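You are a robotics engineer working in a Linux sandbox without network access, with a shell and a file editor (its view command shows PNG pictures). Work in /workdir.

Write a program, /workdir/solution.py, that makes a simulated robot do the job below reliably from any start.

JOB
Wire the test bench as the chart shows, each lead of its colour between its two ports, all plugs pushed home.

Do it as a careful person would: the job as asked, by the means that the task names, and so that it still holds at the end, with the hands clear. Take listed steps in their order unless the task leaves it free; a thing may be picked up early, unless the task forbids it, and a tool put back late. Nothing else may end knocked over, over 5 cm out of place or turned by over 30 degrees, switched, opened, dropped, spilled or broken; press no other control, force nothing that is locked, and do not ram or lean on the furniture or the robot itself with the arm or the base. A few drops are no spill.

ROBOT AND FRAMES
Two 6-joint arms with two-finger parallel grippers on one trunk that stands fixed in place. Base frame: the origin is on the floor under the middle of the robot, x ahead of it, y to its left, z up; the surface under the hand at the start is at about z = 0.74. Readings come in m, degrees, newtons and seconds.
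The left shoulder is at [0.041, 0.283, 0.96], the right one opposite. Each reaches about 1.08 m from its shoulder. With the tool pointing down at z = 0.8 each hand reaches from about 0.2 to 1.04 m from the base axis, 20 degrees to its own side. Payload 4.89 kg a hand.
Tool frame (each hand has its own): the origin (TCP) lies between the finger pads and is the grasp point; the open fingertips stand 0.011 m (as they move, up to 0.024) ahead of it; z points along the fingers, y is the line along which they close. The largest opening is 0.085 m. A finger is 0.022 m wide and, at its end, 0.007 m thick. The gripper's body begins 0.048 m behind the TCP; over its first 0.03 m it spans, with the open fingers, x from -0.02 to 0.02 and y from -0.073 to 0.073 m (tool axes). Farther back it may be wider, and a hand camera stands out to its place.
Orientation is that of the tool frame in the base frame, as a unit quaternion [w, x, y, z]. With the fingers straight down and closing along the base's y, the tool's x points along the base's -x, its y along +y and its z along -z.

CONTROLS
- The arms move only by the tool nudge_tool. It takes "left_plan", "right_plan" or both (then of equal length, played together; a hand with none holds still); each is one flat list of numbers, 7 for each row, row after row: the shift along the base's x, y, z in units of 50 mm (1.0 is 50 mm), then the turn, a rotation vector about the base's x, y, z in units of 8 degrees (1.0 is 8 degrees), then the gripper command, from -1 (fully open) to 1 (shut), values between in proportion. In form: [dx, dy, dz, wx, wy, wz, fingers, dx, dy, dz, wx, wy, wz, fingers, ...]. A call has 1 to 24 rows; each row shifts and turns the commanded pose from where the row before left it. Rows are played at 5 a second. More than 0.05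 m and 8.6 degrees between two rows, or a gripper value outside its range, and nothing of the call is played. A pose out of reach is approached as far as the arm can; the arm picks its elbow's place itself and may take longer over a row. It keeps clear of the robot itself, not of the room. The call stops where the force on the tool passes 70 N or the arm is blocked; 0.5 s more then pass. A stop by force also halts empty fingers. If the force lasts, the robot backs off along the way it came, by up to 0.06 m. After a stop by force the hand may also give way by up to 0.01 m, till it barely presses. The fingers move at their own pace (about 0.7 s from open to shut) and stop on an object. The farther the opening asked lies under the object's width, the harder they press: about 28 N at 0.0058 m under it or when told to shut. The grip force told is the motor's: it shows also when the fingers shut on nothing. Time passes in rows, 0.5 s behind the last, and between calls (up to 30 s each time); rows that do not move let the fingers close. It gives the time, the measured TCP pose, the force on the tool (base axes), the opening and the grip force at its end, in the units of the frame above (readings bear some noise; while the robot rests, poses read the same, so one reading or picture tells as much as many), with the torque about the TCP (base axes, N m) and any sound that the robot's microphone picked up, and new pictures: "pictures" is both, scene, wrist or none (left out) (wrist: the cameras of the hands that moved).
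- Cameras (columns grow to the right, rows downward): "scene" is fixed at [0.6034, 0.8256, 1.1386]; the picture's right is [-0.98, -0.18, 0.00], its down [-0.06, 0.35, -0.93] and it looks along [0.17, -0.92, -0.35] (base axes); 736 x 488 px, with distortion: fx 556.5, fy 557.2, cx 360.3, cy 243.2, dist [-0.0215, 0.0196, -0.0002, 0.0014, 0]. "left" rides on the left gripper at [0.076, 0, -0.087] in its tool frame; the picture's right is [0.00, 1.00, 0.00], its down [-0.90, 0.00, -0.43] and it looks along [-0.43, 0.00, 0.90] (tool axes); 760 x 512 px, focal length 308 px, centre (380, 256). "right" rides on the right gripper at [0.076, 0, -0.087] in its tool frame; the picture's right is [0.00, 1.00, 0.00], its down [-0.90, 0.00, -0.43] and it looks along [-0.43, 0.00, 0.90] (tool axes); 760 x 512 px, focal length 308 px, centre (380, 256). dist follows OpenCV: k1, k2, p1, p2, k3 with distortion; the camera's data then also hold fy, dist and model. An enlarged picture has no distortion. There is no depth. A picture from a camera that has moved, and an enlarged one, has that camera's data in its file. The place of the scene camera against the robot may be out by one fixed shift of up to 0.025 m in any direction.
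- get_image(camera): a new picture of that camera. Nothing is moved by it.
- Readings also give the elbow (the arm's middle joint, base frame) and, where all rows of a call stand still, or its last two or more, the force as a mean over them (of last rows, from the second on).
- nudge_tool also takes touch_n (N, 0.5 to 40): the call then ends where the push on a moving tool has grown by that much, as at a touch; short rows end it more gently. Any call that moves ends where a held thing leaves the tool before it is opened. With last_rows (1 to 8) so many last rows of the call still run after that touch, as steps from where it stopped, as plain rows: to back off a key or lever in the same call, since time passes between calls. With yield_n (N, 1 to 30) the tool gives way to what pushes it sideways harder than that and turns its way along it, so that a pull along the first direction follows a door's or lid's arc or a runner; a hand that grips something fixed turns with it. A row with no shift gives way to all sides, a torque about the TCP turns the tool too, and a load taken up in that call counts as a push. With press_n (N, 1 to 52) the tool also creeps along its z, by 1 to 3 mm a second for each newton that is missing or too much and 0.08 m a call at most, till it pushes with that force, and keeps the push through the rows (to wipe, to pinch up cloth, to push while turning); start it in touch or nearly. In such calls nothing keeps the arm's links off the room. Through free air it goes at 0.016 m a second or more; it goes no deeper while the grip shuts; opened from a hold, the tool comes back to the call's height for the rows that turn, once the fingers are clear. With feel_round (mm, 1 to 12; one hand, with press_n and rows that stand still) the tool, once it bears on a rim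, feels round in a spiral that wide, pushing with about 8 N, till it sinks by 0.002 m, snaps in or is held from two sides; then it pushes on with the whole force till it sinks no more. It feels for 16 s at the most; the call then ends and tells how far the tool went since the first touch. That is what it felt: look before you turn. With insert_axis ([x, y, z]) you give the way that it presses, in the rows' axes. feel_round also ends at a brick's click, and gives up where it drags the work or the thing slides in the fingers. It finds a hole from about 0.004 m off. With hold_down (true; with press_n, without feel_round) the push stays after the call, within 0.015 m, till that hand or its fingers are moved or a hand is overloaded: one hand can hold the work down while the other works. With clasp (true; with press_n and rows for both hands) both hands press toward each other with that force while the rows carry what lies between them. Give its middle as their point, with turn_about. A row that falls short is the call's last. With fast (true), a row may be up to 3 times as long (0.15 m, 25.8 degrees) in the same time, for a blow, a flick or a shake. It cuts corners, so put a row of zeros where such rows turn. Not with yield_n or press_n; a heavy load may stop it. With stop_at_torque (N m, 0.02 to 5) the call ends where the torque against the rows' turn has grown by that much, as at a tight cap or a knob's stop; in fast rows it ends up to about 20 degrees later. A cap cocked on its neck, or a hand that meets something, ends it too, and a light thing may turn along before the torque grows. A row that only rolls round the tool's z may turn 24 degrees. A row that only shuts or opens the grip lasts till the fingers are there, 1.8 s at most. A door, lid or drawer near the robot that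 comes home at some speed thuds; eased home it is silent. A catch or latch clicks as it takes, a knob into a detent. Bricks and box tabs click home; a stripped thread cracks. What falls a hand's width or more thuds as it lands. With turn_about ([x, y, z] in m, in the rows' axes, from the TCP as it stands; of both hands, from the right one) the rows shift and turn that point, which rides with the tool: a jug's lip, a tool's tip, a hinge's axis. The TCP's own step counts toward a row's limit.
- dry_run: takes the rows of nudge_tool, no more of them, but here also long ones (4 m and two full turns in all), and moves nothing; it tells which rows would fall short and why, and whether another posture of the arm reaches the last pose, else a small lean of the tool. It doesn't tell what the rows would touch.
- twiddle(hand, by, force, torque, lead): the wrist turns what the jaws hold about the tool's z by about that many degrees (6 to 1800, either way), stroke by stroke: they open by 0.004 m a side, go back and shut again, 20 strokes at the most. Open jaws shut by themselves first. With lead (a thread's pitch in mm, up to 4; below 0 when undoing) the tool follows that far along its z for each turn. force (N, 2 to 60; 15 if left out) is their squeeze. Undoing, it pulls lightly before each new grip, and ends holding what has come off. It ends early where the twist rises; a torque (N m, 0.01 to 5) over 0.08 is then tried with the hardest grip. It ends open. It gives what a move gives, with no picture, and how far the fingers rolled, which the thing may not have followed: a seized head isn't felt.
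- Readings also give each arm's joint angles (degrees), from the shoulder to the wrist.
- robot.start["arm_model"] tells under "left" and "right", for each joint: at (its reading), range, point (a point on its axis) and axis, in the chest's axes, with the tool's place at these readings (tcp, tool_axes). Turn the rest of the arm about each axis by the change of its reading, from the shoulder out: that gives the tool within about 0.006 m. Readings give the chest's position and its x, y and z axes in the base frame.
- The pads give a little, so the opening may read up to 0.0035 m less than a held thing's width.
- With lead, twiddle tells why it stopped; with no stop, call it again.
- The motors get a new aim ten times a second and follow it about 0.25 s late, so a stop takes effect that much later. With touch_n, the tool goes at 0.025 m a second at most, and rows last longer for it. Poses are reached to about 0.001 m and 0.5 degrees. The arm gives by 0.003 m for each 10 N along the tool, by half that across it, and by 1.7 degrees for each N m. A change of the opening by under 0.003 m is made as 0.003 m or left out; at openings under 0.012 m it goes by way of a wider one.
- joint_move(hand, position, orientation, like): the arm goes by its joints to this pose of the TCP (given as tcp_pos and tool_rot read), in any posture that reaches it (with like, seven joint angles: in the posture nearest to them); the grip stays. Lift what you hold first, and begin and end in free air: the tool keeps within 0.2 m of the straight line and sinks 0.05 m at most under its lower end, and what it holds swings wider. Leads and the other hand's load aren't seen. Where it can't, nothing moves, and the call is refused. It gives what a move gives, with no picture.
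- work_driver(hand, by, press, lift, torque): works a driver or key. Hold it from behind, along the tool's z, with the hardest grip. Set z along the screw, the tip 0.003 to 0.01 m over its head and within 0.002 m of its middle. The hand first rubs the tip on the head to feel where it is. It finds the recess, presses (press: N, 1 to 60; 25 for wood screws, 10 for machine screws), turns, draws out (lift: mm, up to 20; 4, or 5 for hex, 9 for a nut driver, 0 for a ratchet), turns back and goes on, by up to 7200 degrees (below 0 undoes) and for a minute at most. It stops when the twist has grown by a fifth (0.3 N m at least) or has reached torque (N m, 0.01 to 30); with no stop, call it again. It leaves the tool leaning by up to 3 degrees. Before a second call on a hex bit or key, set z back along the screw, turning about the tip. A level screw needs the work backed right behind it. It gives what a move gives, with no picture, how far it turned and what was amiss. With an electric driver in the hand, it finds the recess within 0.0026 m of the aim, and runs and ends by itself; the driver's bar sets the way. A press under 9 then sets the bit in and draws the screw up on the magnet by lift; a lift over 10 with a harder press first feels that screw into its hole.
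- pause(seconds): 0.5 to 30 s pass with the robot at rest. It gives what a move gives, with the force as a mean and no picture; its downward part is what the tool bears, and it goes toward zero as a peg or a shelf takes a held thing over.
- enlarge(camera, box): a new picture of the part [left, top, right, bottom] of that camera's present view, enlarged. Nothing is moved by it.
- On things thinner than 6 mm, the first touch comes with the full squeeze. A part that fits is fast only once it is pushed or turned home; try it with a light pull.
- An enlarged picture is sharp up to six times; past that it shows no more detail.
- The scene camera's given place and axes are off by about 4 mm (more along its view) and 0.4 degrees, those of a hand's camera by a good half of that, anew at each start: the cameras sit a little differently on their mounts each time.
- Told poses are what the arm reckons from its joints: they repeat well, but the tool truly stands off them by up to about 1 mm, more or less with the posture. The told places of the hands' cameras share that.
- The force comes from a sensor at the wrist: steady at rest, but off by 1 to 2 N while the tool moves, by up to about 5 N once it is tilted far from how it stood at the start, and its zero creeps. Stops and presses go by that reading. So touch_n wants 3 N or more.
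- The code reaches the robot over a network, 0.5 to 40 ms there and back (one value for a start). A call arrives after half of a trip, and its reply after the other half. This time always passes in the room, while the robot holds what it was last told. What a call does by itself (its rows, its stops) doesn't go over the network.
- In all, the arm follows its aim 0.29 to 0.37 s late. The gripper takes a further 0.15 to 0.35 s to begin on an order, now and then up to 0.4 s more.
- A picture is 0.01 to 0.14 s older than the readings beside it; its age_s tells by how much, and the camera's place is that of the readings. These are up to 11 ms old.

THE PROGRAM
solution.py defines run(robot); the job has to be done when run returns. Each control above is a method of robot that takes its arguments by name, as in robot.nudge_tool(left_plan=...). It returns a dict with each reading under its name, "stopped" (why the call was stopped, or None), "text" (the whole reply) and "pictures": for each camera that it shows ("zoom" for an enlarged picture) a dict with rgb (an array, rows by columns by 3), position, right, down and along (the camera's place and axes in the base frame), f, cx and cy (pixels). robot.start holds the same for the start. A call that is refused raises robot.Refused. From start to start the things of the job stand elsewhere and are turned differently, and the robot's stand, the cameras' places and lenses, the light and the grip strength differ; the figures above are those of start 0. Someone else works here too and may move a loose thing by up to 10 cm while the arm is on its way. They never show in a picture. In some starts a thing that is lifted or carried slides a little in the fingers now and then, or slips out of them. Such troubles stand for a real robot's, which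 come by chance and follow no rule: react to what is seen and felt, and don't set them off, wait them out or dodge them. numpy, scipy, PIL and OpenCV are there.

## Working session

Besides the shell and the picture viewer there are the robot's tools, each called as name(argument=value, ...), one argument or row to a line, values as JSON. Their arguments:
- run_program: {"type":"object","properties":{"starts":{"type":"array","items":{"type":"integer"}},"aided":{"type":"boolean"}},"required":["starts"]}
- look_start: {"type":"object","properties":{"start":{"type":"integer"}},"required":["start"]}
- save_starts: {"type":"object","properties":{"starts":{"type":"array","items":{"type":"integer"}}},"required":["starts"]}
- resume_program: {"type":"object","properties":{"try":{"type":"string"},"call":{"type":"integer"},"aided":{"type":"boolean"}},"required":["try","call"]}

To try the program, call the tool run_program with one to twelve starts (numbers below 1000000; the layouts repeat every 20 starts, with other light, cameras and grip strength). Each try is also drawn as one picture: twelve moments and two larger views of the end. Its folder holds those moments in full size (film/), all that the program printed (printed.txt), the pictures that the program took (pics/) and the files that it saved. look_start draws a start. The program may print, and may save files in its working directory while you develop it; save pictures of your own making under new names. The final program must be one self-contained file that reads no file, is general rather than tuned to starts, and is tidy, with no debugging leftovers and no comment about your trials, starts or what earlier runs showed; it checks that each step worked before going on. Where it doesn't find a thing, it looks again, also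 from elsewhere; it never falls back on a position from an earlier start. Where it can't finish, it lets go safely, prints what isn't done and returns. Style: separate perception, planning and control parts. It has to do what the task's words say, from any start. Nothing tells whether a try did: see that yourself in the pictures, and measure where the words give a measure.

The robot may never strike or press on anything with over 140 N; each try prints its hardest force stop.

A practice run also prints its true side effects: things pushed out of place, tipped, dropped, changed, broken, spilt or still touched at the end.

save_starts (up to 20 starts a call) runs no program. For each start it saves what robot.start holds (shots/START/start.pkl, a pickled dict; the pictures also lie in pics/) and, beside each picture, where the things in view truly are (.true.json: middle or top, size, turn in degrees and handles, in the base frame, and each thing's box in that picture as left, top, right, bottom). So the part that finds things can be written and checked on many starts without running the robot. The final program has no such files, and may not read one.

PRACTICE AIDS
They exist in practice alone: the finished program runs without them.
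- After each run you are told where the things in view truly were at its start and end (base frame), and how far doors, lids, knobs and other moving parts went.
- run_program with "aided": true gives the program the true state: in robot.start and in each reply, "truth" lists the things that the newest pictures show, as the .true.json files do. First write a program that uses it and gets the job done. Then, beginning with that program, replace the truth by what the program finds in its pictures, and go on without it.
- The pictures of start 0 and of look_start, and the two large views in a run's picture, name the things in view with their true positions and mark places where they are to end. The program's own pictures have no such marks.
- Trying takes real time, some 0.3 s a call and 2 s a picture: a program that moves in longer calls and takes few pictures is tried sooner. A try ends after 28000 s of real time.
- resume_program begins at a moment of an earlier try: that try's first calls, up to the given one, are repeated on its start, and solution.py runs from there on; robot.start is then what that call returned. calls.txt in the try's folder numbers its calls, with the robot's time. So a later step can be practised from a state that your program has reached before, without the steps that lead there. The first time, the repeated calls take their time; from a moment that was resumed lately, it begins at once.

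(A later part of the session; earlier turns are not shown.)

```bash
cd /workdir && cat src/30_leads.py
```

```text
# ======================================================================================
# Perception: the leads on the table
# ======================================================================================

def table_shading(rgb, table, valid, blur):
    """What the bare table would look like at each pixel, with the soft shadows on it."""
    bare = ndimage.binary_erosion((unlike_table(rgb, table) < 1.0) & valid, iterations=2).astype(np.float32)
    small = cv2.resize(np.dstack([rgb * bare[..., None], bare]), None, fx=0.125, fy=0.125,
                       interpolation=cv2.INTER_AREA)
    mixed = smooth(small, blur / 8) + 0.01 * smooth(small, blur / 2) + 1e-5 * np.append(table, 1.0)
    return cv2.resize((mixed[..., :3] / mixed[..., 3:]).astype(np.float32), rgb.shape[1::-1])


def lead_masks(rgb, shading):
    """For each colour of lead, the pixels that have it."""
    logs = np.log((rgb + 4.0) / (shading + 4.0))
    green, blue = logs[..., 1] - logs[..., 0], logs[..., 2] - logs[..., 0]
    masks = {"red": green < -0.6, "yellow": (green > -0.6) & (blue < -0.7), "blue": blue > 0.28}
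    warm = ndimage.binary_opening(masks["red"] | masks["yellow"])
    plain = ~ndimage.binary_dilation(warm, iterations=2) & (blue < 0.15)
    masks["white"] = plain & (logs[..., 0] - 1.5 * blue > 0.45) & (logs[..., 2] > -0.25)
    masks["black"] = plain & (logs[..., 2] + 1.5 * blue < -0.7) & (logs[..., 2] < -0.25)
    return masks


class Scan:
    """What lies on the table, from views out of one place."""

    def __init__(self, views, bench, low, high, step):
        self.grid, self.eye = Grid(low, high, step, z=0.003), views[0].eye
        rgb, seen = self.grid.picture(views)
        rgb = smooth(rgb, 0.7)
        points = self.grid.points
        over_devices = points + (self.eye - points) * DEVICE_HEIGHT / self.eye[2]
        self.valid = (ndimage.binary_erosion(seen, iterations=3) & (bench.edge_distance(points) > 0.003)
                      & (points[..., 1] > bench.right + 0.006)
                      & ~bench.in_row(points, 0.007) & ~bench.in_row(over_devices))
        table = table_colour(rgb[self.valid])
        shading = table_shading(rgb, TABLE_RGB if table is None else table, self.valid, 0.008 / step)
        self.masks = {colour: ndimage.binary_opening(mask & self.valid).astype(np.float32)
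                      for colour, mask in lead_masks(rgb, shading).items()}
        self.taken = np.max(list(self.masks.values()), axis=0)
        self.clutter = smooth(self.taken, 0.02 / step)
        self.plugs = [plug for colour in self.masks for plug in self.find_plugs(colour)]

    def apparent(self, points):
        """Where points at any height show on the raster."""
        return self.eye + (points - self.eye) * (self.eye[2] - self.grid.z) / (self.eye[2] - points[..., 2:])

    def plug_likeness(self, layer, kind, middles, yaws):
        """How well a layer shows a plug's body at each of these places and yaws, its cable behind."""
        forward, sideways = heading(yaws)[:, None], heading(yaws + 90.0)[:, None]
        lean = (middles.mean(0) - self.eye) * kind.height / 2 / self.eye[2]
        length = kind.length / 2 + 0.6 * np.abs(forward @ lean)[..., None]
        width = kind.width / 2 + 0.6 * np.abs(sideways @ lean)[..., None]

        def cover(along, beyond, across, aside):
            along, beyond, across, aside = (np.ravel(part)[:, None] for part in
                                            np.broadcast_arrays(along, beyond, across, aside))
            offsets = forward * (along * length + beyond) + sideways * (across * width + aside)
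            return self.grid.read(layer, self.apparent(middles)[:, None, None] + offsets).mean(-1)

        sides, spread = np.array([[-1.0], [1.0]]), np.linspace(-0.7, 0.7, 5)
        body = (cover(spread, 0.0, sides, -0.001 * sides) + cover(sides, -0.001 * sides, spread, 0.0)) / 2
        flanks = cover(spread, 0.0, sides, 0.002 * sides)
        shoulders = cover(-1.0, np.array([-0.002, -0.005]), 0.0, sides * (kind.width / 2 + 0.0005))
        cable = cover(-1.0, -np.arange(0.002, 0.026, 0.003), 0.0, 0.0)
        ahead = cover(1.0, kind.tip_length + np.array([0.002, 0.005, 0.008]), 0.0, 0.001 * sides)
        cheeks = cover(1.0, np.array([0.002, 0.004]), sides, 0.0)
        return body + 0.4 * (cable - 1) - 0.5 * flanks - 0.25 * (shoulders + cheeks) - 0.15 * ahead

    def fit_plug(self, colour, layer, kind, middle):
        """The plug of that kind that fits best near a place."""
        yaw, middle = 0.0, np.array([*middle[:2], kind.height / 2])
        for reach, turn, count in ((0.006, 180.0, 48), (0.002, 8.0, 9), (0.0007, 2.0, 5)):
            span = np.linspace(-reach, reach, 7)
            middles = middle + np.array(list(itertools.product(span, span, [0.0])))
            yaws = yaw + np.linspace(-turn, turn, count)
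            scores = self.plug_likeness(layer, kind, middles, yaws)
            best, best_yaw = np.unravel_index(scores.argmax(), scores.shape)
            middle, yaw = middles[best], yaws[best_yaw]
        return Plug(colour, kind, middle, wrap(yaw), float(scores.max()))

    def find_plugs(self, colour):
        mask, step = self.masks[colour], self.grid.step
        kinds = (WIDE, NARROW) if colour == "white" else (TEST,)
        solid = cv2.morphologyEx(mask, cv2.MORPH_CLOSE, np.ones((3, 3)))
        depth = smooth(cv2.distanceTransform(solid.astype(np.uint8), cv2.DIST_L2, 5), 0.002 / step) * step
        peaks = (depth == ndimage.maximum_filter(depth, int(0.012 / step))) & (depth > 0.19 * kinds[-1].width)
        layer = smooth(solid, 0.0007 / step)
        fits = [self.fit_plug(colour, layer, kind, middle) for middle in self.grid.points[peaks] for kind in kinds]
        plugs = []
        for plug in sorted(fits, key=lambda plug: -plug.score):
            if plug.score > 0.45 and all(np.linalg.norm(plug.position - other.position) > 0.012 for other in plugs):
                plugs.append(plug)
        return plugs

    def shows(self, points):
        return bool(np.all(self.grid.read(self.valid.astype(np.float32), points) > 0.5))

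    def clutter_at(self, point):
        return float(self.grid.read(self.clutter, point, 0.05))

    def taken_share(self, low, high):
        """The share of a rectangle of the table that things take up."""
        return float(self.grid.read(self.taken, Grid(low, high, 0.001).points).mean())

    def crowding(self, plug):
        """The share of the fingers' places beside a plug that other things take up."""
        sideways = heading(plug.yaw + 90.0)
        lean = abs((plug.position - self.eye) @ sideways) / self.eye[2] * plug.kind.height / 2
        across = plug.kind.width / 2 + np.linspace(lean + 0.002, 0.012, 12)
        points = (plug.position + np.linspace(-0.014, 0.010, 13)[:, None, None] * heading(plug.yaw)
                  + np.concatenate([across, -across])[:, None] * sideways)
        return float(self.grid.read(self.taken, self.apparent(points)).mean())

    def follow_cable(self, colour, start, yaw):
        """The likeliest courses of a cable from a point on.

        Yields for each step the length so far, and the courses' points, last yaws and costs.
        """
        stride, turns = 0.005, np.arange(-18.0, 19.0, 4.5)
        mask = self.masks[colour]
        layer = np.maximum(smooth(mask, 0.001 / self.grid.step), 0.6 * (self.taken - mask))
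        shifts = np.linspace(-0.003, 0.003, 7)[:, None] * heading(yaw + 90.0)
        courses = (self.apparent(start) + shifts)[:, None]
        yaws, costs = np.full(len(courses), float(yaw)), np.zeros(len(courses))
        for count in range(1, int(1.25 * CABLE_LENGTH / stride)):
            yaws = (yaws[:, None] + turns).ravel()
            parents = np.repeat(np.arange(len(courses)), len(turns))
            ends = courses[parents, -1] + stride * heading(yaws)
            missing = 1.0 - self.grid.read(layer, np.stack([ends, ends - stride / 2 * heading(yaws)])).mean(0)
            costs = (costs[:, None] + (turns / 25.0) ** 2).ravel() + 3.0 * missing ** 2
            order = np.argsort(costs)
            cells = np.column_stack([ends[order, :2] / 0.0015, yaws[order] / 9.0]).round()
            kept = order[np.sort(np.unique(cells, axis=0, return_index=True)[1])[:600]]
            courses = np.concatenate([courses[parents[kept]], ends[kept, None]], axis=1)
            yaws, costs = yaws[kept], costs[kept]
            yield count * stride, courses, yaws, costs

    def trace(self, colour, start, yaw, plugs):
        """For each of these plugs, how unlikely it is to end the cable that leaves a point."""
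        doubts = np.full(len(plugs), 30.0)
        for length, courses, yaws, costs in self.follow_cable(colour, start, yaw):
            for number, plug in enumerate(plugs):
                misfit = ((np.linalg.norm(courses[:, -1] - self.apparent(plug.cable_end), axis=1) / 0.004) ** 2
                          + (wrap(yaws - plug.yaw) / 20.0) ** 2 + ((length - CABLE_LENGTH) / 0.015) ** 2)
                doubts[number] = min(doubts[number], (costs + misfit).min())
        return doubts

    def course(self, plug, length):
        """Points of the cable behind a plug, as far as it shows within that length."""
        for covered, courses, _, costs in self.follow_cable(plug.colour, plug.cable_end, plug.yaw + 180.0):
            if covered > length or costs.min() > 14.0:
                break
            course = courses[costs.argmin()]
        return course[self.grid.read(self.masks[plug.colour], course) > 0.5]

    def leads(self, colours):
        """The loose leads of these colours."""
        plugs = sorted((plug for plug in self.plugs if plug.colour in colours), key=lambda plug: -plug.score)
        pairs = []
        for plug in plugs:
            others = [other for other in plugs if other is not plug and other.colour == plug.colour
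                      and other.kind is not WIDE]
            if plug.kind is TEST:
                pairs += [(2.0 - plug.score - other.score, plug, other) for other in others]
            elif plug.kind is WIDE and others:
                pairs += zip(self.trace(plug.colour, plug.cable_end, plug.yaw + 180.0, others),
                             itertools.repeat(plug), others)
        leads = []
        for doubt, *ends in sorted(pairs, key=lambda pair: pair[0]):
            if doubt < 12.0 and all(end in plugs for end in ends):
                leads.append(Lead(ends))
                plugs = [plug for plug in plugs if plug not in ends]
        return leads + [Lead([plug]) for plug in plugs if plug.score > 0.55]

    def loose_end(self, link):
        """The plug at the free end of a lead whose other end is home, or None if that is in doubt."""
        port, = link.open_ports
        plugs = [plug for plug in self.plugs if (plug.colour, plug.kind) == (link.colour, port.kind)]
        if port.kind is TEST or not plugs:
            return max(plugs, key=lambda plug: plug.score, default=None)
        doubts = self.trace(link.colour, link.other(port).cable_end, 180.0, plugs)
        doubts += [8.0 * any(plug.matches(other, 0.008, 12.0) for other in link.strangers) + 8.0 * (0.95 - plug.score)
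                   + min(np.linalg.norm(plug.position - link.landing) / 0.04, 4.0) - 4.0 for plug in plugs]
        least, second = np.sort(np.append(doubts, 30.0))[:2]
        return plugs[doubts.argmin()] if least < min(12.0, second - 4.0) else None
```

```bash
cd /workdir && cat src/60_arm.py src/50_reach.py src/40_held.py
```

```text
# ======================================================================================
# Control: the arms
# ======================================================================================

def straight_steps(way, stride):
    count = int(np.linalg.norm(way) / stride) + 1
    return [(way / count, np.zeros(3))] * count


class Arm:
    """One arm with its gripper and camera."""

    def __init__(self, robot, side, frame):
        self.robot, self.side, self.reply = robot, side, robot.start
        self.opening = FULL_OPENING
        self.mount_error = np.zeros(4)
        self.felt_heights, self.sounds = [], []
        self.set_frame(frame)

    def set_frame(self, frame):
        self.frame, self.kinematics = frame, Kinematics(self.robot.start, self.side, frame)

    def reading(self, name):
        return self.reply[f"{self.side}_{name}"]

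    @property
    def level(self):
        """The height at which this arm's readings put the table top."""
        return float(np.median(self.felt_heights)) if self.felt_heights else 0.0

    @property
    def position(self):
        return self.frame.point(self.reading("tcp_pos")) - self.level * UP

    @property
    def axes(self):
        w, *xyz = self.reading("tool_rot")
        return self.frame.axes.T @ Rotation.from_quat([*xyz, w]).as_matrix()

    @property
    def pose(self):
        yaw, roll, pitch = Rotation.from_matrix(self.axes).as_euler("ZXY", degrees=True)
        return self.kinematics.unwound(Pose(self.position, yaw, wrap(180.0 - pitch), roll))

    @property
    def force(self):
        return self.frame.vector(self.reading("contact_force"))

    @property
    def gap(self):
        return self.reading("finger_gap")

    @property
    def holds(self):
        return self.opening == 0.0 and self.gap > 0.0015

    def heard(self, sound):
        """How often that sound came since it was last asked for."""
        count = self.sounds.count(sound)
        self.sounds = [other for other in self.sounds if other != sound]
        return count

    def play(self, steps, rest=0, **options):
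        """Play (shift, turn) steps and then so many rows at rest.  Tells whether all ran."""
        grip = float(1.0 - 2.0 * self.opening / FULL_OPENING)
        rows = [[*self.frame.to_base(shift) / 0.05, *self.frame.to_base(turn) / 8.0, grip]
                for shift, turn in steps + [(np.zeros(3), np.zeros(3))] * rest]
        for first in range(0, len(rows), 24):
            plan = [float(value) for row in rows[first:first + 24] for value in row]
            self.reply = self.robot.nudge_tool(**{f"{self.side}_plan": plan}, **options)
            for sounds in re.findall("heard: (.*)", self.reply["text"]):
                self.sounds += re.findall("[a-z]+", sounds)
            if "left the tool" in (self.reply["stopped"] or ""):
                raise Setback("the lead slipped out of the fingers")
            if self.reply["stopped"]:
                return False
        return True

    def steps(self, poses, stride):
        """The steps that lead from the present pose through these."""
        steps, last = [], self.pose
        for goal in map(self.kinematics.unwound, poses):
            angle = abs(goal.yaw - last.yaw) + np.hypot(goal.tilt - last.tilt, goal.roll - last.roll)
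            count = int(np.ceil(max(np.linalg.norm(goal.position - last.position) / stride, angle / 7.5)))
            stations = [last.toward(goal, share) for share in np.linspace(0.0, 1.0, count + 1)]
            steps += [(b.position - a.position,
                       Rotation.from_matrix(b.axes @ a.axes.T).as_rotvec(degrees=True))
                      for a, b in zip(stations, stations[1:])]
            last = goal
        return steps

    def move(self, *poses, stride=0.045, rest=1):
        if not self.play(self.steps(poses, stride), rest):
            raise Setback(f"the {self.side} arm was stopped: {self.reply['stopped']}")

    def shift(self, way, stride=0.02):
        """Move by that vector without any turn."""
        if not self.play(straight_steps(way, stride), rest=1):
            raise Setback(f"the {self.side} arm was stopped: {self.reply['stopped']}")

    def feel(self, way, force, stride=0.002):
        """Move along that vector until the push has grown by that force.  Tells whether it did."""
        return not self.play(straight_steps(way, stride), touch_n=force)

    def set_opening(self, opening):
        self.opening = opening
        self.play([], rest=2)

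    def view_of(self, reply, clear_rows=None):
        picture, = reply["pictures"].values()
        return View(picture, self.frame, clear_rows).corrected(self.axes @ self.mount_error[:3] - self.level * UP,
                                                               self.axes[:, 2] * self.mount_error[3])

    def look(self):
        return self.view_of(self.robot.get_image(camera=self.side), CLEAR_ROWS)

    def zoom(self, middle, factor):
        """An enlarged view round that pixel."""
        half = np.array(CAMERA_SIZE) / (2 * factor)
        middle = np.clip(middle, half, CAMERA_SIZE - half)
        box = [int(round(value)) for value in (*middle - half, *middle + half)]
        return self.view_of(self.robot.enlarge(camera=self.side, box=box))

    def zoom_at(self, point, factor):
        local = CAMERA_AXES @ ((point - self.position) @ self.axes - CAMERA_PLACE)
        return self.zoom(np.array(CAMERA_SIZE) / 2 + CAMERA_FOCAL * local[:2] / local[2], factor)


class Rig:
    """Both arms at the bench.  One works while the other is parked."""

    def __init__(self, robot):
        self.arms = [Arm(robot, side, Frame(0.0)) for side in ("left", "right")]
        self.arm = None
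        pictures = [robot.start["pictures"][arm.side] for arm in self.arms]
        self.frame = Frame(self.find_table(robot, pictures))
        for arm in self.arms:
            arm.set_frame(self.frame)
        self.bench, _ = measure_bench([View(picture, self.frame, CLEAR_ROWS) for picture in pictures])
        self.planner = Planner(self.bench, self.arms)

    def find_table(self, robot, pictures):
        """The yaw of the table's front edge.  Any further pictures that it takes are added to these."""
        for _ in range(3):
            yaw = find_front_edge([View(picture, Frame(0.0), CLEAR_ROWS) for picture in pictures])
            if yaw is not None:
                return yaw
            for arm in self.arms:
                arm.move(replace(arm.pose, tilt=arm.pose.tilt + 10.0).shifted(0.04 * (UP - FORWARD)))
                pictures += robot.get_image(camera=arm.side)["pictures"].values()
        raise Setback("the table's front edge was not found")

    def go(self, goal):
        self.arm.move(*self.planner.route(self.arm, self.arm.pose, goal))

    def park(self, arm):
        place = PARKING_PLACE * (1.0, 1.0 if arm.side == "left" else -1.0, 1.0)
        arm.move(*self.planner.route(arm, arm.pose, Pose(self.frame.point(place), -self.frame.yaw)))

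    def use(self, arm):
        """Go on with this arm; the other one gets out of its way."""
        if arm is not self.arm:
            self.park(next(other for other in self.arms if other is not arm))
            self.arm = arm
            if not arm.mount_error.any():
                self.calibrate()
        return arm

    def calibrate(self):
        """Measure how the camera sits, with the open fingers against the bare table."""
        arm, bench = self.arm, self.bench
        own = np.clip(arm.position[1], bench.right + 0.3, bench.left - 0.15)
        fits = []
        for shift in (0.0, 0.06, -0.06):
            self.go(placing(CAMERA_PLACE, [bench.front - 0.02, own + shift, 0.21]))
            fits.append(measure_mount(arm.zoom((380, 345), 2.5), arm.position, arm.axes, arm.gap))
            if fits[-1][1] > 0.75:
                break
        arm.mount_error = max(fits, key=lambda fit: fit[1])[0]

    def look_from(self, eye, tilt, slack):
        arm, pose = self.planner.viewpoint(np.array(eye), tilt, slack, self.arm)
        self.use(arm).opening = FULL_OPENING
        self.go(pose)
        return arm

    def overlook(self, y):
        y = np.clip(y, self.bench.right + 0.2, self.bench.left - 0.1)
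        return self.look_from([self.bench.front + 0.02, y, 0.40], 6.0, 0.18)

    def face_ports(self, y, height):
        return self.look_from([self.bench.face - 0.21, y, height], 18.0, 0.24)

    def scan(self, y):
        arm, bench = self.overlook(y), self.bench
        views = [arm.zoom((column, 160), 1.9) for column in (200, 560)]
        y = views[0].eye[1]
        return Scan(views, bench, (bench.front, max(y - 0.45, bench.right)),
                    (bench.face + 0.04, min(y + 0.45, bench.left)), 0.0006)

    def survey_table(self):
        views = []
        for _ in range(3):
            views += [self.overlook(y).look() for y in (self.bench.left - 0.28, self.bench.right + 0.28)]
            self.bench, whole = measure_bench(views)
            self.planner.bench = self.bench
            if whole:
                return
        raise Setback("the ends of the table and the row of devices were not found")

    def survey_ports(self):
        bench, sightings = self.bench, []
        for height, margin in ((0.24, 0.13), (0.20, 0.06), (0.28, 0.10)):
            for y in np.linspace(bench.left - margin, bench.right + margin, 7):
                view = self.face_ports(y, height).zoom_at(np.array([bench.face, y, PORT_HEIGHT]), 3.8)
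                sightings += find_ports(view, bench)
            bench.ports = settle_ports(sightings)
            if [sum(port.kind is kind for port in bench.ports) for kind in (WIDE, NARROW, TEST)] == [4, 4, 8]:
                bench.face = float(np.median([port.position[0] for port in bench.ports]))
                return
        raise Setback("not all sixteen ports were found")

    def survey_chart(self):
        """The phones' colours in the order of the hub's ports."""
        bench = self.bench
        for shift, height in ((0.1, 0.33), (-0.1, 0.30), (0.3, 0.33), (0.0, 0.38), (-0.25, 0.33)):
            arm = self.look_from([bench.front + 0.05, bench.middle + shift, height], 47.0, 0.2)
            for column in (380, 190, 570):
                colours = read_chart(arm.zoom((column, 190), 2.0))
                if colours:
                    return colours
        raise Setback("the chart could not be read")

    def survey(self):
        """Find the ports, and the chart's lines between them."""
        self.survey_table()
        self.survey_ports()
        self.bench.links = chart_links(self.bench.ports, self.survey_chart())

    def empty_among(self, ports):
        """Those of these ports whose holes show from two places."""
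        for height, aside in ((0.24, 0.0), (0.19, 0.03)):
            empty, arm = [], None
            for port in ports:
                y = port.position[1]
                if arm is None or abs(arm.position[1] - y) > 0.11:
                    arm = self.face_ports(y + aside - 0.07, height)
                if locate_port(arm.zoom_at(port.position, 6.0), port, 0.004)[1] > 0.6:
                    empty.append(port)
            ports = empty
        return ports
# ======================================================================================
# Planning: what an arm can reach
# ======================================================================================

LINK_RADIUS = 0.078         # of the arm's joint housings, with a margin
JOINT_MARGINS = np.array([8.0, 8.0, 18.0, 8.0, 8.0, 6.0])
HAND_CORNERS = np.array([(x, y, z) for x, half, z in ((0.100, 0.025, -0.085), (0.0, 0.078, -0.055),
                                                     (-0.075, 0.025, -0.100), (0.0, 0.055, 0.020))
                         for y in (-half, half)])


class Kinematics:
    """An arm's joints: which poses they reach, and where the links then lie."""

    def __init__(self, start, side, frame):
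        model, chest = start["arm_model"][side], np.array(start["chest axes"])
        turning = np.any(model["axis"], axis=1)
        self.points = frame.point(model["point"] @ chest + start["chest position"])[turning]
        self.axes = frame.vector(model["axis"] @ chest)[turning]
        self.tcp = frame.point(model["tcp"] @ chest + start["chest position"])
        self.tool_axes = frame.vector(model["tool_axes"] @ chest).T
        self.limits = ((model["range"] - np.array(model["at"])[:, None])[turning]
                       + JOINT_MARGINS[:, None] * (1, -1))

    def forward(self, angles):
        """The joints' places and axes, and the tool's, with the joints turned by these angles."""
        turns = Rotation.from_rotvec(self.axes * angles[:, None], degrees=True).as_matrix()
        rotation, shift, points, axes = np.eye(3), np.zeros(3), [], []
        for point, axis, turn in zip(self.points, self.axes, turns):
            points.append(rotation @ point + shift)
            axes.append(rotation @ axis)
            rotation, shift = rotation @ turn, shift + rotation @ (point - turn @ point)
        return np.array(points), np.array(axes), rotation @ self.tcp + shift, rotation @ self.tool_axes

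    def solve(self, pose):
        """The joints' places nearest to that pose, and whether it is reached within their ranges."""
        angles, goal = np.zeros(len(self.axes)), pose.axes
        for _ in range(30):
            points, axes, tcp, tool_axes = self.forward(angles)
            miss = np.concatenate([pose.position - tcp,
                                   0.3 * Rotation.from_matrix(goal @ tool_axes.T).as_rotvec()])
            if np.linalg.norm(miss) < 0.001:
                angles[-1] = self.limits[-1].mean() + wrap(angles[-1] - self.limits[-1].mean())
                return points, bool(np.all((self.limits[:, 0] < angles) & (angles < self.limits[:, 1])))
            slopes = np.hstack([np.cross(axes, tcp - points), 0.3 * axes])
            step = np.degrees(slopes @ np.linalg.solve(slopes.T @ slopes + 1e-4 * np.eye(6), miss))
            angles += step * min(1.0, 30.0 / np.abs(step).max())
        return points, False

    def unwound(self, pose):
        """The same pose with its yaw counted from the arm's own heading, as the wrist turns."""
        points = self.solve(pose)[0]
        own = yaw_of(points[3] - points[0])
        return replace(pose, yaw=own + wrap(pose.yaw - own))

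    def allows(self, pose, bench):
        """Whether the arm reaches that pose and stays off the wall."""
        points, reached = self.solve(pose)
        corners = pose.position + HAND_CORNERS @ pose.axes.T
        return (reached and points[2:, 1].min() - LINK_RADIUS > bench.right
                and corners[:, 1].min() - 0.01 > bench.right)

    def allows_path(self, poses, bench):
        poses = [self.unwound(pose) for pose in poses]
        return all(self.allows(first.toward(last, share), bench)
                   for first, last in zip(poses, poses[1:]) for share in (0.25, 0.5, 0.75, 1.0))


# ======================================================================================
# Perception: a plug in the fingers
# ======================================================================================

def plug_solids(kind, gap):
    """Points on the tip, the body and the sleeve of a plug that is held with that gap."""
    ball = unit(np.array([way for way in itertools.product(range(-2, 3), repeat=3) if any(way)]))
    corners = np.array(list(itertools.product((-0.5, 0.5), repeat=3)))

    def block(middle, size, radius):
        inner = middle * FORWARD + corners * (np.array(size) - 2 * radius)
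        return (inner[:, None] + radius * ball).reshape(-1, 3)

    on_its_side = abs(gap - kind.height) < abs(gap - kind.width)
    section = (kind.height, kind.width) if on_its_side else (kind.width, kind.height)
    rounding = kind.tip_width / 2 if kind is TEST else 0.0007
    sleeve = np.concatenate([radius * ball * (0, 1, 1) - behind * FORWARD for radius, behind in
                             ((0.0028, kind.length), (0.0021, kind.length + SLEEVE_LENGTH))])
    return [block(0.0, (2 * kind.tip_length, kind.tip_width, kind.tip_height), rounding),
            block(-kind.length / 2, (kind.length, *section), EDGE_RADIUS), sleeve]


def edge_field(image, faint):
    """For each pixel the way in which the image rises, as a vector of length one at a strong edge."""
    slopes = np.dstack(np.gradient(smooth(image, 1.5)))
    return slopes / np.sqrt((slopes ** 2).sum(-1, keepdims=True) + faint ** 2)


def measure_hold(view, tcp, tool_axes, hold, gap):
    """How a plug sits in the fingers, from its outline against the table, and the share found of that.

    The plug may have slid along the pads, and swivelled about the place where they press it.
    """
    def drawn(solids):
        sketch = np.zeros(view.rgb.shape[:2], np.uint8)
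        for solid in solids:
            pixels = np.round(16 * view.project(tcp + solid @ tool_axes.T)).astype(np.int32)
            cv2.fillConvexPoly(sketch, cv2.convexHull(pixels), 1, shift=4)
        return sketch[:, 250:-250]

    def swivelled(points, pitch):
        pivot = -PIVOT_SETBACK * FORWARD
        level = pivot + (points - pivot) @ turned(0.0, pitch).T
        return hold.front + level @ turned(0.0, hold.tilt - 180.0).T

    clear = 1 - drawn(np.array(list(itertools.product(
        (-PAD_HALF_WIDTH - 0.0004, PAD_HALF_WIDTH), side * (gap / 2 + np.array([-0.0011, PAD_THICKNESS])),
        (TIP_REACH - 0.001, TIP_REACH - 0.037)))) for side in (-1, 1))[..., None]
    down, across = 70, 8
    logs = np.log(view.rgb[:, 250:-250] + 20.0)
    edges = np.dstack([edge_field(logs @ CONTRASTS[colour], 0.015) for colour in (hold.colour, "metal")])
    edges = np.pad(clear * edges, ((down, down), (across, across), (0, 0)))
    tip, *solids = plug_solids(hold.kind, gap)
    matches = []
    for pitch in np.arange(-30.0, 30.5, 1.0):
        body = drawn(swivelled(solid, pitch) for solid in solids)
        outline = np.dstack(np.gradient(smooth(body | drawn([swivelled(tip, pitch)]), 1.0)))
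        on_body = cv2.dilate(body, np.ones((7, 7)))[..., None]
        scores = cv2.matchTemplate(edges, np.dstack([outline * on_body, outline * (1 - on_body)]), cv2.TM_CCORR)
        row, column = np.unravel_index(scores.argmax(), scores.shape)
        length = np.linalg.norm(outline * np.roll(clear, (down - row, across - column), axis=(0, 1)), axis=-1).sum()
        matches.append((scores.max() - 0.3 * length, scores.max() / length, pitch, row, column))
    _, share, pitch, row, column = max(matches)
    front = view.beside(tcp + tool_axes @ swivelled(np.zeros(3), pitch), np.array([column - across, row - down]))
    return replace(hold, front=(front - tcp) @ tool_axes, tilt=hold.tilt + pitch), float(share)
```

```bash
cd /workdir && cat dev/tail.py dev/lib.py dev/sub.py dev/story.sh; echo ------; cat /tmp/dip.py; echo -----; cat /tmp/e3.py; echo ----; cat /tmp/e1.py
```

```text
# ---------------------------------------------------------------- DEV ONLY
import pickle as _pk, os as _os, time as _tm, traceback as _tb
np.set_printoptions(precision=4, suppress=True, linewidth=220)
_N = [0]
_T0 = _tm.time()
def log(*a):
    with open('log.txt', 'a') as f: print('%5.0f' % (_tm.time() - _T0), *a, file=f)
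class _P(_pk.Pickler):
    def persistent_id(self, o):
        if isinstance(o, View):
            if not hasattr(o, '_f'):
                _N[0] += 1; o._f = 'rec/v%04d.png' % _N[0]
                cv2.imwrite(o._f, o.rgb[..., ::-1].astype(np.uint8), [cv2.IMWRITE_PNG_COMPRESSION, 1])
            return ('View', {k: v for k, v in o.__dict__.items() if k in ('_f', 'eye', 'axes', 'focal', 'centre', 'clear_rows')})
        if isinstance(o, Arm): return ('Arm', o.side)
        if isinstance(o, PlugType): return ('PlugType', o.name)
        if type(o).__name__ in ('Port', 'Link', 'Bench', 'Plug', 'Pose', 'Frame', 'Hold'):
            return (type(o).__name__, dict(o.__dict__))
def rec(name, *data):
    _os.makedirs('rec', exist_ok=True); _N[0] += 1; n = _N[0]
    with open('rec/%04d_%s.pkl' % (n, name), 'wb') as f: _P(f).dump(data)
    return n
def _recorded(name, show=lambda r: r):
    fn = globals()[name]
    def wrapper(*a):
        n = rec(name, *a); t = _tm.process_time(); r = fn(*a)
        log('REC', n, name, show(r), '%.1fs' % (_tm.process_time() - t)); return r
    globals()[name] = wrapper
_play = Arm.play
def _play2(self, steps, rest=0, **o):
    r = _play(self, steps, rest, **o); p = self.pose
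    heard = [l for l in self.reply['text'].splitlines() if 'heard' in l]
    log('   mv', self.side[0], 't%.0f' % self.reply['time_s'], len(steps), p.position, '%.1f %.1f %.1f' % (p.yaw, p.tilt, p.roll), 'F', self.force.round(1), 'gap', self.gap, o or '', self.reply['stopped'] or '', *heard)
    return r
Arm.play = _play2
_scan_init = Scan.__init__
def _scan_init2(self, *a):
    n = rec('scan' if a[-1] > 0.0004 else 'close', *a); _scan_init(self, *a)
    log('REC', n, 'scan', ' '.join('%s%s(%.3f,%.3f,%.0f|%.2f|%.2f)' % (p.colour[:3], p.kind.name[0].upper(), *p.position[:2], p.yaw, p.score, self.crowding(p)) for p in self.plugs))
Scan.__init__ = _scan_init2
_trace = Scan.trace
def _trace2(self, *a):
    r = _trace(self, *a); log('TRACE', a[0], r.round(1), [p.position[:2].round(3).tolist() for p in a[3]]); return r
Scan.trace = _trace2
for _n in ('measure_mount', 'locate_port', 'read_chart'): _recorded(_n)
_recorded('measure_hold', lambda r: 'front %s tilt %.1f prot %.1f share %.2f' % (r[0].front * 1e3, r[0].tilt, r[0].protrusion * 1e3, r[1]))
def _logged(cls, name, show=lambda *a: '', out=lambda self, r, *a: r, quiet=False):
    fn = getattr(cls, name)
    def wrapper(self, *a, **k):
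        if not quiet: log('>>', name, show(*a))
        r = fn(self, *a, **k)
        o = out(self, r, *a)
        if o is not None: log('<<', name, o)
        return r
    setattr(cls, name, wrapper)
_setback_init = Setback.__init__
def _sb(self, m): log('!! SETBACK', m); _setback_init(self, m)
Setback.__init__ = _sb
def _pl(p): return 'RESET' if p is None else '%s %s (%.3f,%.3f,%.0f)' % (p.colour, p.kind.name, *p.position[:2], p.yaw)
_logged(Handler, 'plug_in', lambda p: '%s %s -> %s roll %.0f landing %s' % (p.arm.side, _pl(p.plug), p.port.name, p.roll, p.landing))
_logged(Handler, 'clear', lambda p: '%s %s -> %s yaw %.0f rough %s' % (p.arm.side, _pl(p.plug), p.paths[1][-1].position[:2], p.paths[1][-1].yaw, p.rough))
_logged(Handler, 'rake', lambda p: '%s %s from %s to %s' % (p.arm.side, _pl(p.plug), p.start.position, p.end.position))
_logged(Handler, 'touch_down', out=lambda s, r, *a: '%s level %.1f felt %s' % (r, s.arm.level * 1e3, np.round(np.array(s.arm.felt_heights[-1:]) * 1e3, 1)), quiet=True)
_logged(Handler, 'press', lambda p: p.name)
_logged(Handler, 'make_safe')
_logged(Rig, 'empty_among', out=lambda s, r, *a: [p.name for p in r]); _logged(Job, 'recheck', lambda n: n)
_logged(Rig, 'survey', out=lambda s, r: (rec('survey', s.bench, None, s.frame), s.frame.yaw, s.bench.front, s.bench.face, s.bench.left, s.bench.right))
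_ts = Planner.toward_start
def _ts2(self, scan, leads, *a, **k):
    t = _tm.process_time(); r = _ts(self, scan, leads, *a, **k); log('PLAN', type(r).__name__, [len(l.plugs) for l in leads], '%.1fs' % (_tm.process_time() - t)); return r
Planner.toward_start = _ts2
_le = Scan.loose_end
def _le2(self, link):
    p = _le(self, link); home = link.other(*link.open_ports)
    if p: log('LAND', link.colour, 'err', ((p.position - link.landing)[:2] * 1e3).round(), 'yaw %.0f' % wrap(p.yaw - yaw_of(link.landing - home.cable_end)), 'score %.2f crowd %.2f' % (p.score, self.crowding(p)))
    else: log('LAND', link.colour, 'none')
    return p
Scan.loose_end = _le2
_aim, _push = Handler.aim, Handler.push
def _aim2(self, hold, port, roll):
    r = _aim(self, hold, port, roll); self._h = hold, port; self._first = self.tip_offset(hold, port) * 1e3; return r
def _push2(self, d):
    r = _push(self, d)
    if hasattr(self, '_h'):
        hold, port = self._h
        log('PUSH' if d > 0.0045 else 'AGAIN', self.arm.side, port.kind.name, r, 'from', self._first.round(1), 'to', (self.tip_offset(hold, port) * 1e3).round(1), 'port', port.position, 'tilt %.0f prot %.1f' % (hold.tilt, hold.protrusion * 1e3))
        if not r and d > 0.0045: rec('blocked', self.arm.zoom((380, 308), 5.0), hold, self.arm.pose, port)
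    return r
Handler.aim, Handler.push = _aim2, _push2
_scan = Job.scan
def _scan2(self, y):
    r = _scan(self, y); rec('state', self.rig.bench.links, self.planner.tried); return r
Job.scan = _scan2
_run = run
_print = print
def run(robot):
    said = []
    globals()['print'] = lambda *a, **k: (log('SAY', *a), said.append(a[0])) if 'file' not in k else _print(*a, **k)
    try: _run(robot)
    except Exception:
        log(_tb.format_exc()); _print(_tb.format_exc()[-400:])
    _print(len(said) - 1, 'setbacks;', said[-1:] )
import pickle,sys,time,glob,os
for _f in sorted(glob.glob('/workdir/src/*.py')): exec(compile(open(_f).read(),_f,'exec'))
np.set_printoptions(precision=4,suppress=True,linewidth=220)
def load(f):
    run=os.path.dirname(os.path.dirname(f))
    class U(pickle.Unpickler):
        def persistent_load(s,p):
            t,d=p
            if t=='Arm': return d
            if t=='PlugType': return {k.name:k for k in (WIDE,NARROW,TEST)}[d]
            o=object.__new__(globals()[t]); o.__dict__.update(d)
            if t=='View': o.rgb=cv2.imread(run+'/'+d['_f'])[...,::-1].astype(np.float32); o._p=run+'/'+d['_f']
            return o
    return U(open(f,'rb')).load()
def recs(run,name): return sorted(glob.glob(f'/workdir/runs/{run}/rec/*_{name}.pkl'))
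def tag(f): p=f.split('/'); return p[-3].replace('start','')+':'+p[-1][:4]
def sheet(ims,cols,out='/tmp/a.png',scale=1.0):
    h=max(i.shape[0] for i in ims); w=max(i.shape[1] for i in ims)
    M=np.zeros((-(-len(ims)//cols)*h,cols*w,3),np.uint8)
    for k,i in enumerate(ims): M[k//cols*h:k//cols*h+i.shape[0],k%cols*w:k%cols*w+i.shape[1]]=np.clip(i,0,255)[...,::-1]
    if scale!=1: M=cv2.resize(M,None,fx=scale,fy=scale,interpolation=cv2.INTER_AREA)
    cv2.imwrite(out,M)
def text(im,t,at=(3,14),c=(255,0,0),s=0.45):
    im=np.ascontiguousarray(np.clip(im,0,255).astype(np.uint8)); cv2.putText(im,t,at,0,s,c,1,cv2.LINE_AA); return im
def draw_scan(sc,views,scale=1.0,masks=False):
    rgb,_=sc.grid.picture(views)
    if masks:
        rgb=np.full_like(rgb,110)*sc.valid[...,None]
        for c,m in sc.masks.items(): rgb[m>0]=LEAD_RGB[c]
    im=np.ascontiguousarray(cv2.resize(rgb[::-1,::-1],None,fx=scale,fy=scale,interpolation=cv2.INTER_AREA).astype(np.uint8))
    def px(p): 
        q=(p[1::-1]-sc.grid.low[::-1])/sc.grid.step; return (int((rgb.shape[1]-1-q[0])*scale),int((rgb.shape[0]-1-q[1])*scale))
    for p in sc.plugs:
        cv2.line(im,px(p.position),px(p.point(0.02)),(255,0,255),1)
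        cv2.putText(im,'%s%s%.2f'%(p.colour[:3] if p.colour!='white' else '',p.kind.name[0].upper() if p.colour=='white' else '',p.score),tuple(np.array(px(p.position))+(-18,-9)),0,0.4,(0,255,0) if masks else (0,0,0),1,cv2.LINE_AA)
    draw_scan.px=px
    return im
import types
def state(run,n):
    """planner, links, scan, views at scan record n"""
    f=[f for f in recs(run,'scan') if int(os.path.basename(f)[:4])==n][0]; a=load(f); sc=Scan(*a)
    g=[g for g in recs(run,'state') if int(os.path.basename(g)[:4])>n][0]; links,tried=load(g)
    frame=load(recs(run,'survey')[0])[2]; s=int(run.split('start')[1])%20
    d=pickle.load(open(f'/workdir/shots/{s}/start.pkl','rb'))
    b=a[1]; b.ports=sorted((p for l in links for p in l.ports),key=lambda p:-p.position[1])
    P=Planner(b,[types.SimpleNamespace(side=c,kinematics=Kinematics(d,c,frame)) for c in ('left','right')]); P.tried=tried; b.links=links
    for p in b.ports:
        if getattr(p,'seat',0): p.filled=True
    return P,links,sc,a[0]
def pl(p): return '%s %s (%.3f,%.3f,%.0f)' % (p.colour, p.kind.name, *p.position[:2], p.yaw)
def sub(p,*pairs):
    p='/workdir/src/'+p; s=open(p).read()
    for a,b in pairs:
        assert a in s,(p,a)
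        s=s.replace(a,b,1)
    open(p,'w').write(s)
def between(p,a,b):
    s=open('/workdir/src/'+p).read(); i=s.index(a); return s[i:s.index(b,i)] if b else s[i:]
#!/bin/bash
# story.sh run [from] [count]: compact story of a try
grep -E 'PUSH.*False|SETBACK|>> |<< empty|Traceback|heard: .*(pop|thud)|REC [0-9]+ scan' runs/$1/log.txt | grep -v make_safe | awk '/REC/{p=$3; next} {printf "[%s] %s\n", p, $0; p=""}' | sed -E 's/ +/ /g; s/plug_in //; s/ roll 0//; s/ landing None//; s/!! SETBACK/!!/; s/ rough False//; s/white //' | cut -c1-130 | awk '{k=$0; sub(/^[^ ]* [0-9]+ /,"",k); if(k==prev){n++}else{if(n)print "   x" n+1; n=0; print}; prev=k}' | tail -n +${2:-1} | head -${3:-200}
------
exec(open('/workdir/dev/lib.py').read())
R={}
for r in sorted(glob.glob('/workdir/runs/0*_start*')):
    s=int(r.split('start')[1])
    if int(os.path.basename(r)[:3]) in range(9,15) and recs(os.path.basename(r),'scan'): R[s%20]=os.path.basename(r)
def first_white(run):
    for f in recs(run,'scan'):
        d=load(f)
        if d[0][0].eye[1]>-0.02 and d[-1]>0.0004: return f,d
def full_course(sc,lead):
    a=lead.plugs[0]; best=(1e9,None)
    if len(lead.plugs)<2: return sc.course(a,0.28)
    b=lead.plugs[1]
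    for length,courses,yaws,costs in sc.follow_cable(a.colour,a.cable_end,a.yaw+180):
        m=costs+((np.linalg.norm(courses[:,-1]-sc.apparent(b.cable_end),axis=1)/0.004)**2+(wrap(yaws-b.yaw)/20)**2+((length-CABLE_LENGTH)/0.015)**2)
        if m.min()<best[0]: best=(m.min(),courses[m.argmin()])
    return best[1]
def dips(sc,dark,course):
    c=ndimage.gaussian_filter1d(ndimage.zoom(course,(8,1),order=1),4,axis=0,mode='nearest')[4:-4]
    n=np.cross(UP,unit(np.gradient(c,axis=0)))
    band=sc.grid.read(dark,c[:,None]+np.linspace(-0.0021,0.0021,15)[:,None]*n[:,None])
    out=[]
    for k in range(0,len(c)-32,8):
        w=band[k]
        for row in band[k+1:k+32]: w=np.maximum(row,ndimage.minimum_filter1d(w,3))
        out.append((w.min(),c[k+16]))
    return out
ims=[]
for s in map(int,sys.argv[1].split(',')):
    if s not in R: print('none',s); continue
    f,d=first_white(R[s]); sc=Scan(*d); rgb,_=sc.grid.picture(d[0])
    L=np.log(smooth(rgb[...,0],0.6)+4); dark=(ndimage.grey_closing(ndimage.maximum_filter(L,5),11)-L).astype(np.float32)
    im=draw_scan(sc,d[0],0.8); px=draw_scan.px; res=[]
    for lead in sc.leads(['white']):
        o=dips(sc,dark,full_course(sc,lead)); v,p=max(o,key=lambda t:t[0]); res.append(round(float(v),2))
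        cv2.putText(im,'%.2f'%v,tuple(np.array(px(lead.plugs[0].position))+(-15,22)),0,0.5,(255,0,0),1,cv2.LINE_AA)
        if v>0.05: cv2.circle(im,px(p),14,(255,0,0),1)
    print(s,res); x0=max(px(np.array([0.7,0.43,0]))[0],0); ims.append(text(im[70:,x0:x0+760],tag(f)))
sheet(ims,3)
-----
def _run(robot):
    n=int(_os.getcwd().split('start')[-1]); v=n//20
    job=Job(robot); rig=job.rig; rig.survey_table(); rig.survey_ports(); P=job.planner
    y=np.mean([p.position[1] for p in rig.bench.ports if p.kind is WIDE])
    sc=job.scan(y)
    A,BW,BN={2:((0.814,0.34),(0.766,0.225),(0.747,-0.1)),5:((0.781,0.316),(0.752,0.247),(0.754,-0.084))}[n%20]
    near=lambda q: min(sc.plugs,key=lambda p:np.linalg.norm(p.position[:2]-q))
    plug=near(BW if v==3 else A); L,R=rig.arms
    if v==2:
        rig.use(R); job.handler.grasp(near(BN),UPRIGHT_TILT); rig.arm=L
    else: rig.use(L)
    arm=L; job.handler.grasp(plug,GRASP_TILT,True); s=grasp_pose(plug); h=heading(plug.yaw)
    top=P.hang_pose(arm,s.shifted(0.08*h).at_height(0.40),0.2)
    path=[s.shifted(0.015*UP),s.shifted(0.1*h+0.02*UP),s.shifted(0.17*h+0.025*UP),s.shifted(0.25*h+0.03*UP),top] if v==1 else [s.shifted(0.03*UP),s.shifted(0.085*h+0.095*UP),s.shifted(0.17*h+0.16*UP),s.shifted(0.12*h+0.28*UP),top]
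    for k,p in enumerate(path):
        arm.move(p,stride=0.02); q,=robot.enlarge(camera='scene',box=[180,180,580,440])['pictures'].values(); cv2.imwrite('s%d.png'%k,q['rgb'][...,::-1])
    arm.move(replace(top,position=np.array([0.45,0.45,0.42])))
----
def _run(robot):
    job = restore(robot, '014_start2', 130, 'right', 0.0); arm, H = job.rig.arm, job.handler
    link, = [l for l in job.rig.bench.links if len(l.open_ports) == 1]; home = link.other(*link.open_ports)
    hold = usual_hold(NARROW); tail = hold.front - (NARROW.length + SLEEVE_LENGTH) * hold.axis
    yaw = -120.0; k = [0]
    def pic():
        k[0] += 1; cv2.imwrite('h%d.png' % k[0], arm.zoom((380, 270), 2.5).rgb[..., ::-1])
    def at(r, z=0.04, roll=0.0): return placing(tail, home.cable_end * (1, 1, 0) + r * heading(yaw) + z * UP, yaw, 20.0, roll)
    pic()
    arm.move(arm.pose.shifted(0.04 * UP), at(0.25), at(0.27), stride=0.02, rest=3); f0 = arm.force
    for r in np.arange(0.288, 0.31, 0.002):
        arm.move(at(r), rest=3); f = -(arm.force - f0) @ heading(yaw)
        log('PULL %.3f %.4f %.1f' % (r, np.linalg.norm(arm.position + arm.axes @ tail - home.cable_end), f), arm.force - f0)
        if f > 1.5 or 'pop' in arm.sounds: break
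    shot(robot, 's1'); pic()
    arm.move(at(r - 0.004, 0.03, 52.0), stride=0.02, rest=2); pic()
    arm.feel(-0.03 * UP, 4.0); arm.shift(0.005 * UP); pic()
    arm.set_opening(0.016); pic()
    arm.shift(-0.008 * arm.axes[:, 2]); pic()
    arm.shift(-0.012 * arm.axes[:, 2]); pic()
    arm.shift(-0.03 * arm.axes[:, 2]); pic()
    arm.move(replace(arm.pose, roll=0.0).at_height(0.13))
    scan = job.scan(-0.05)
```

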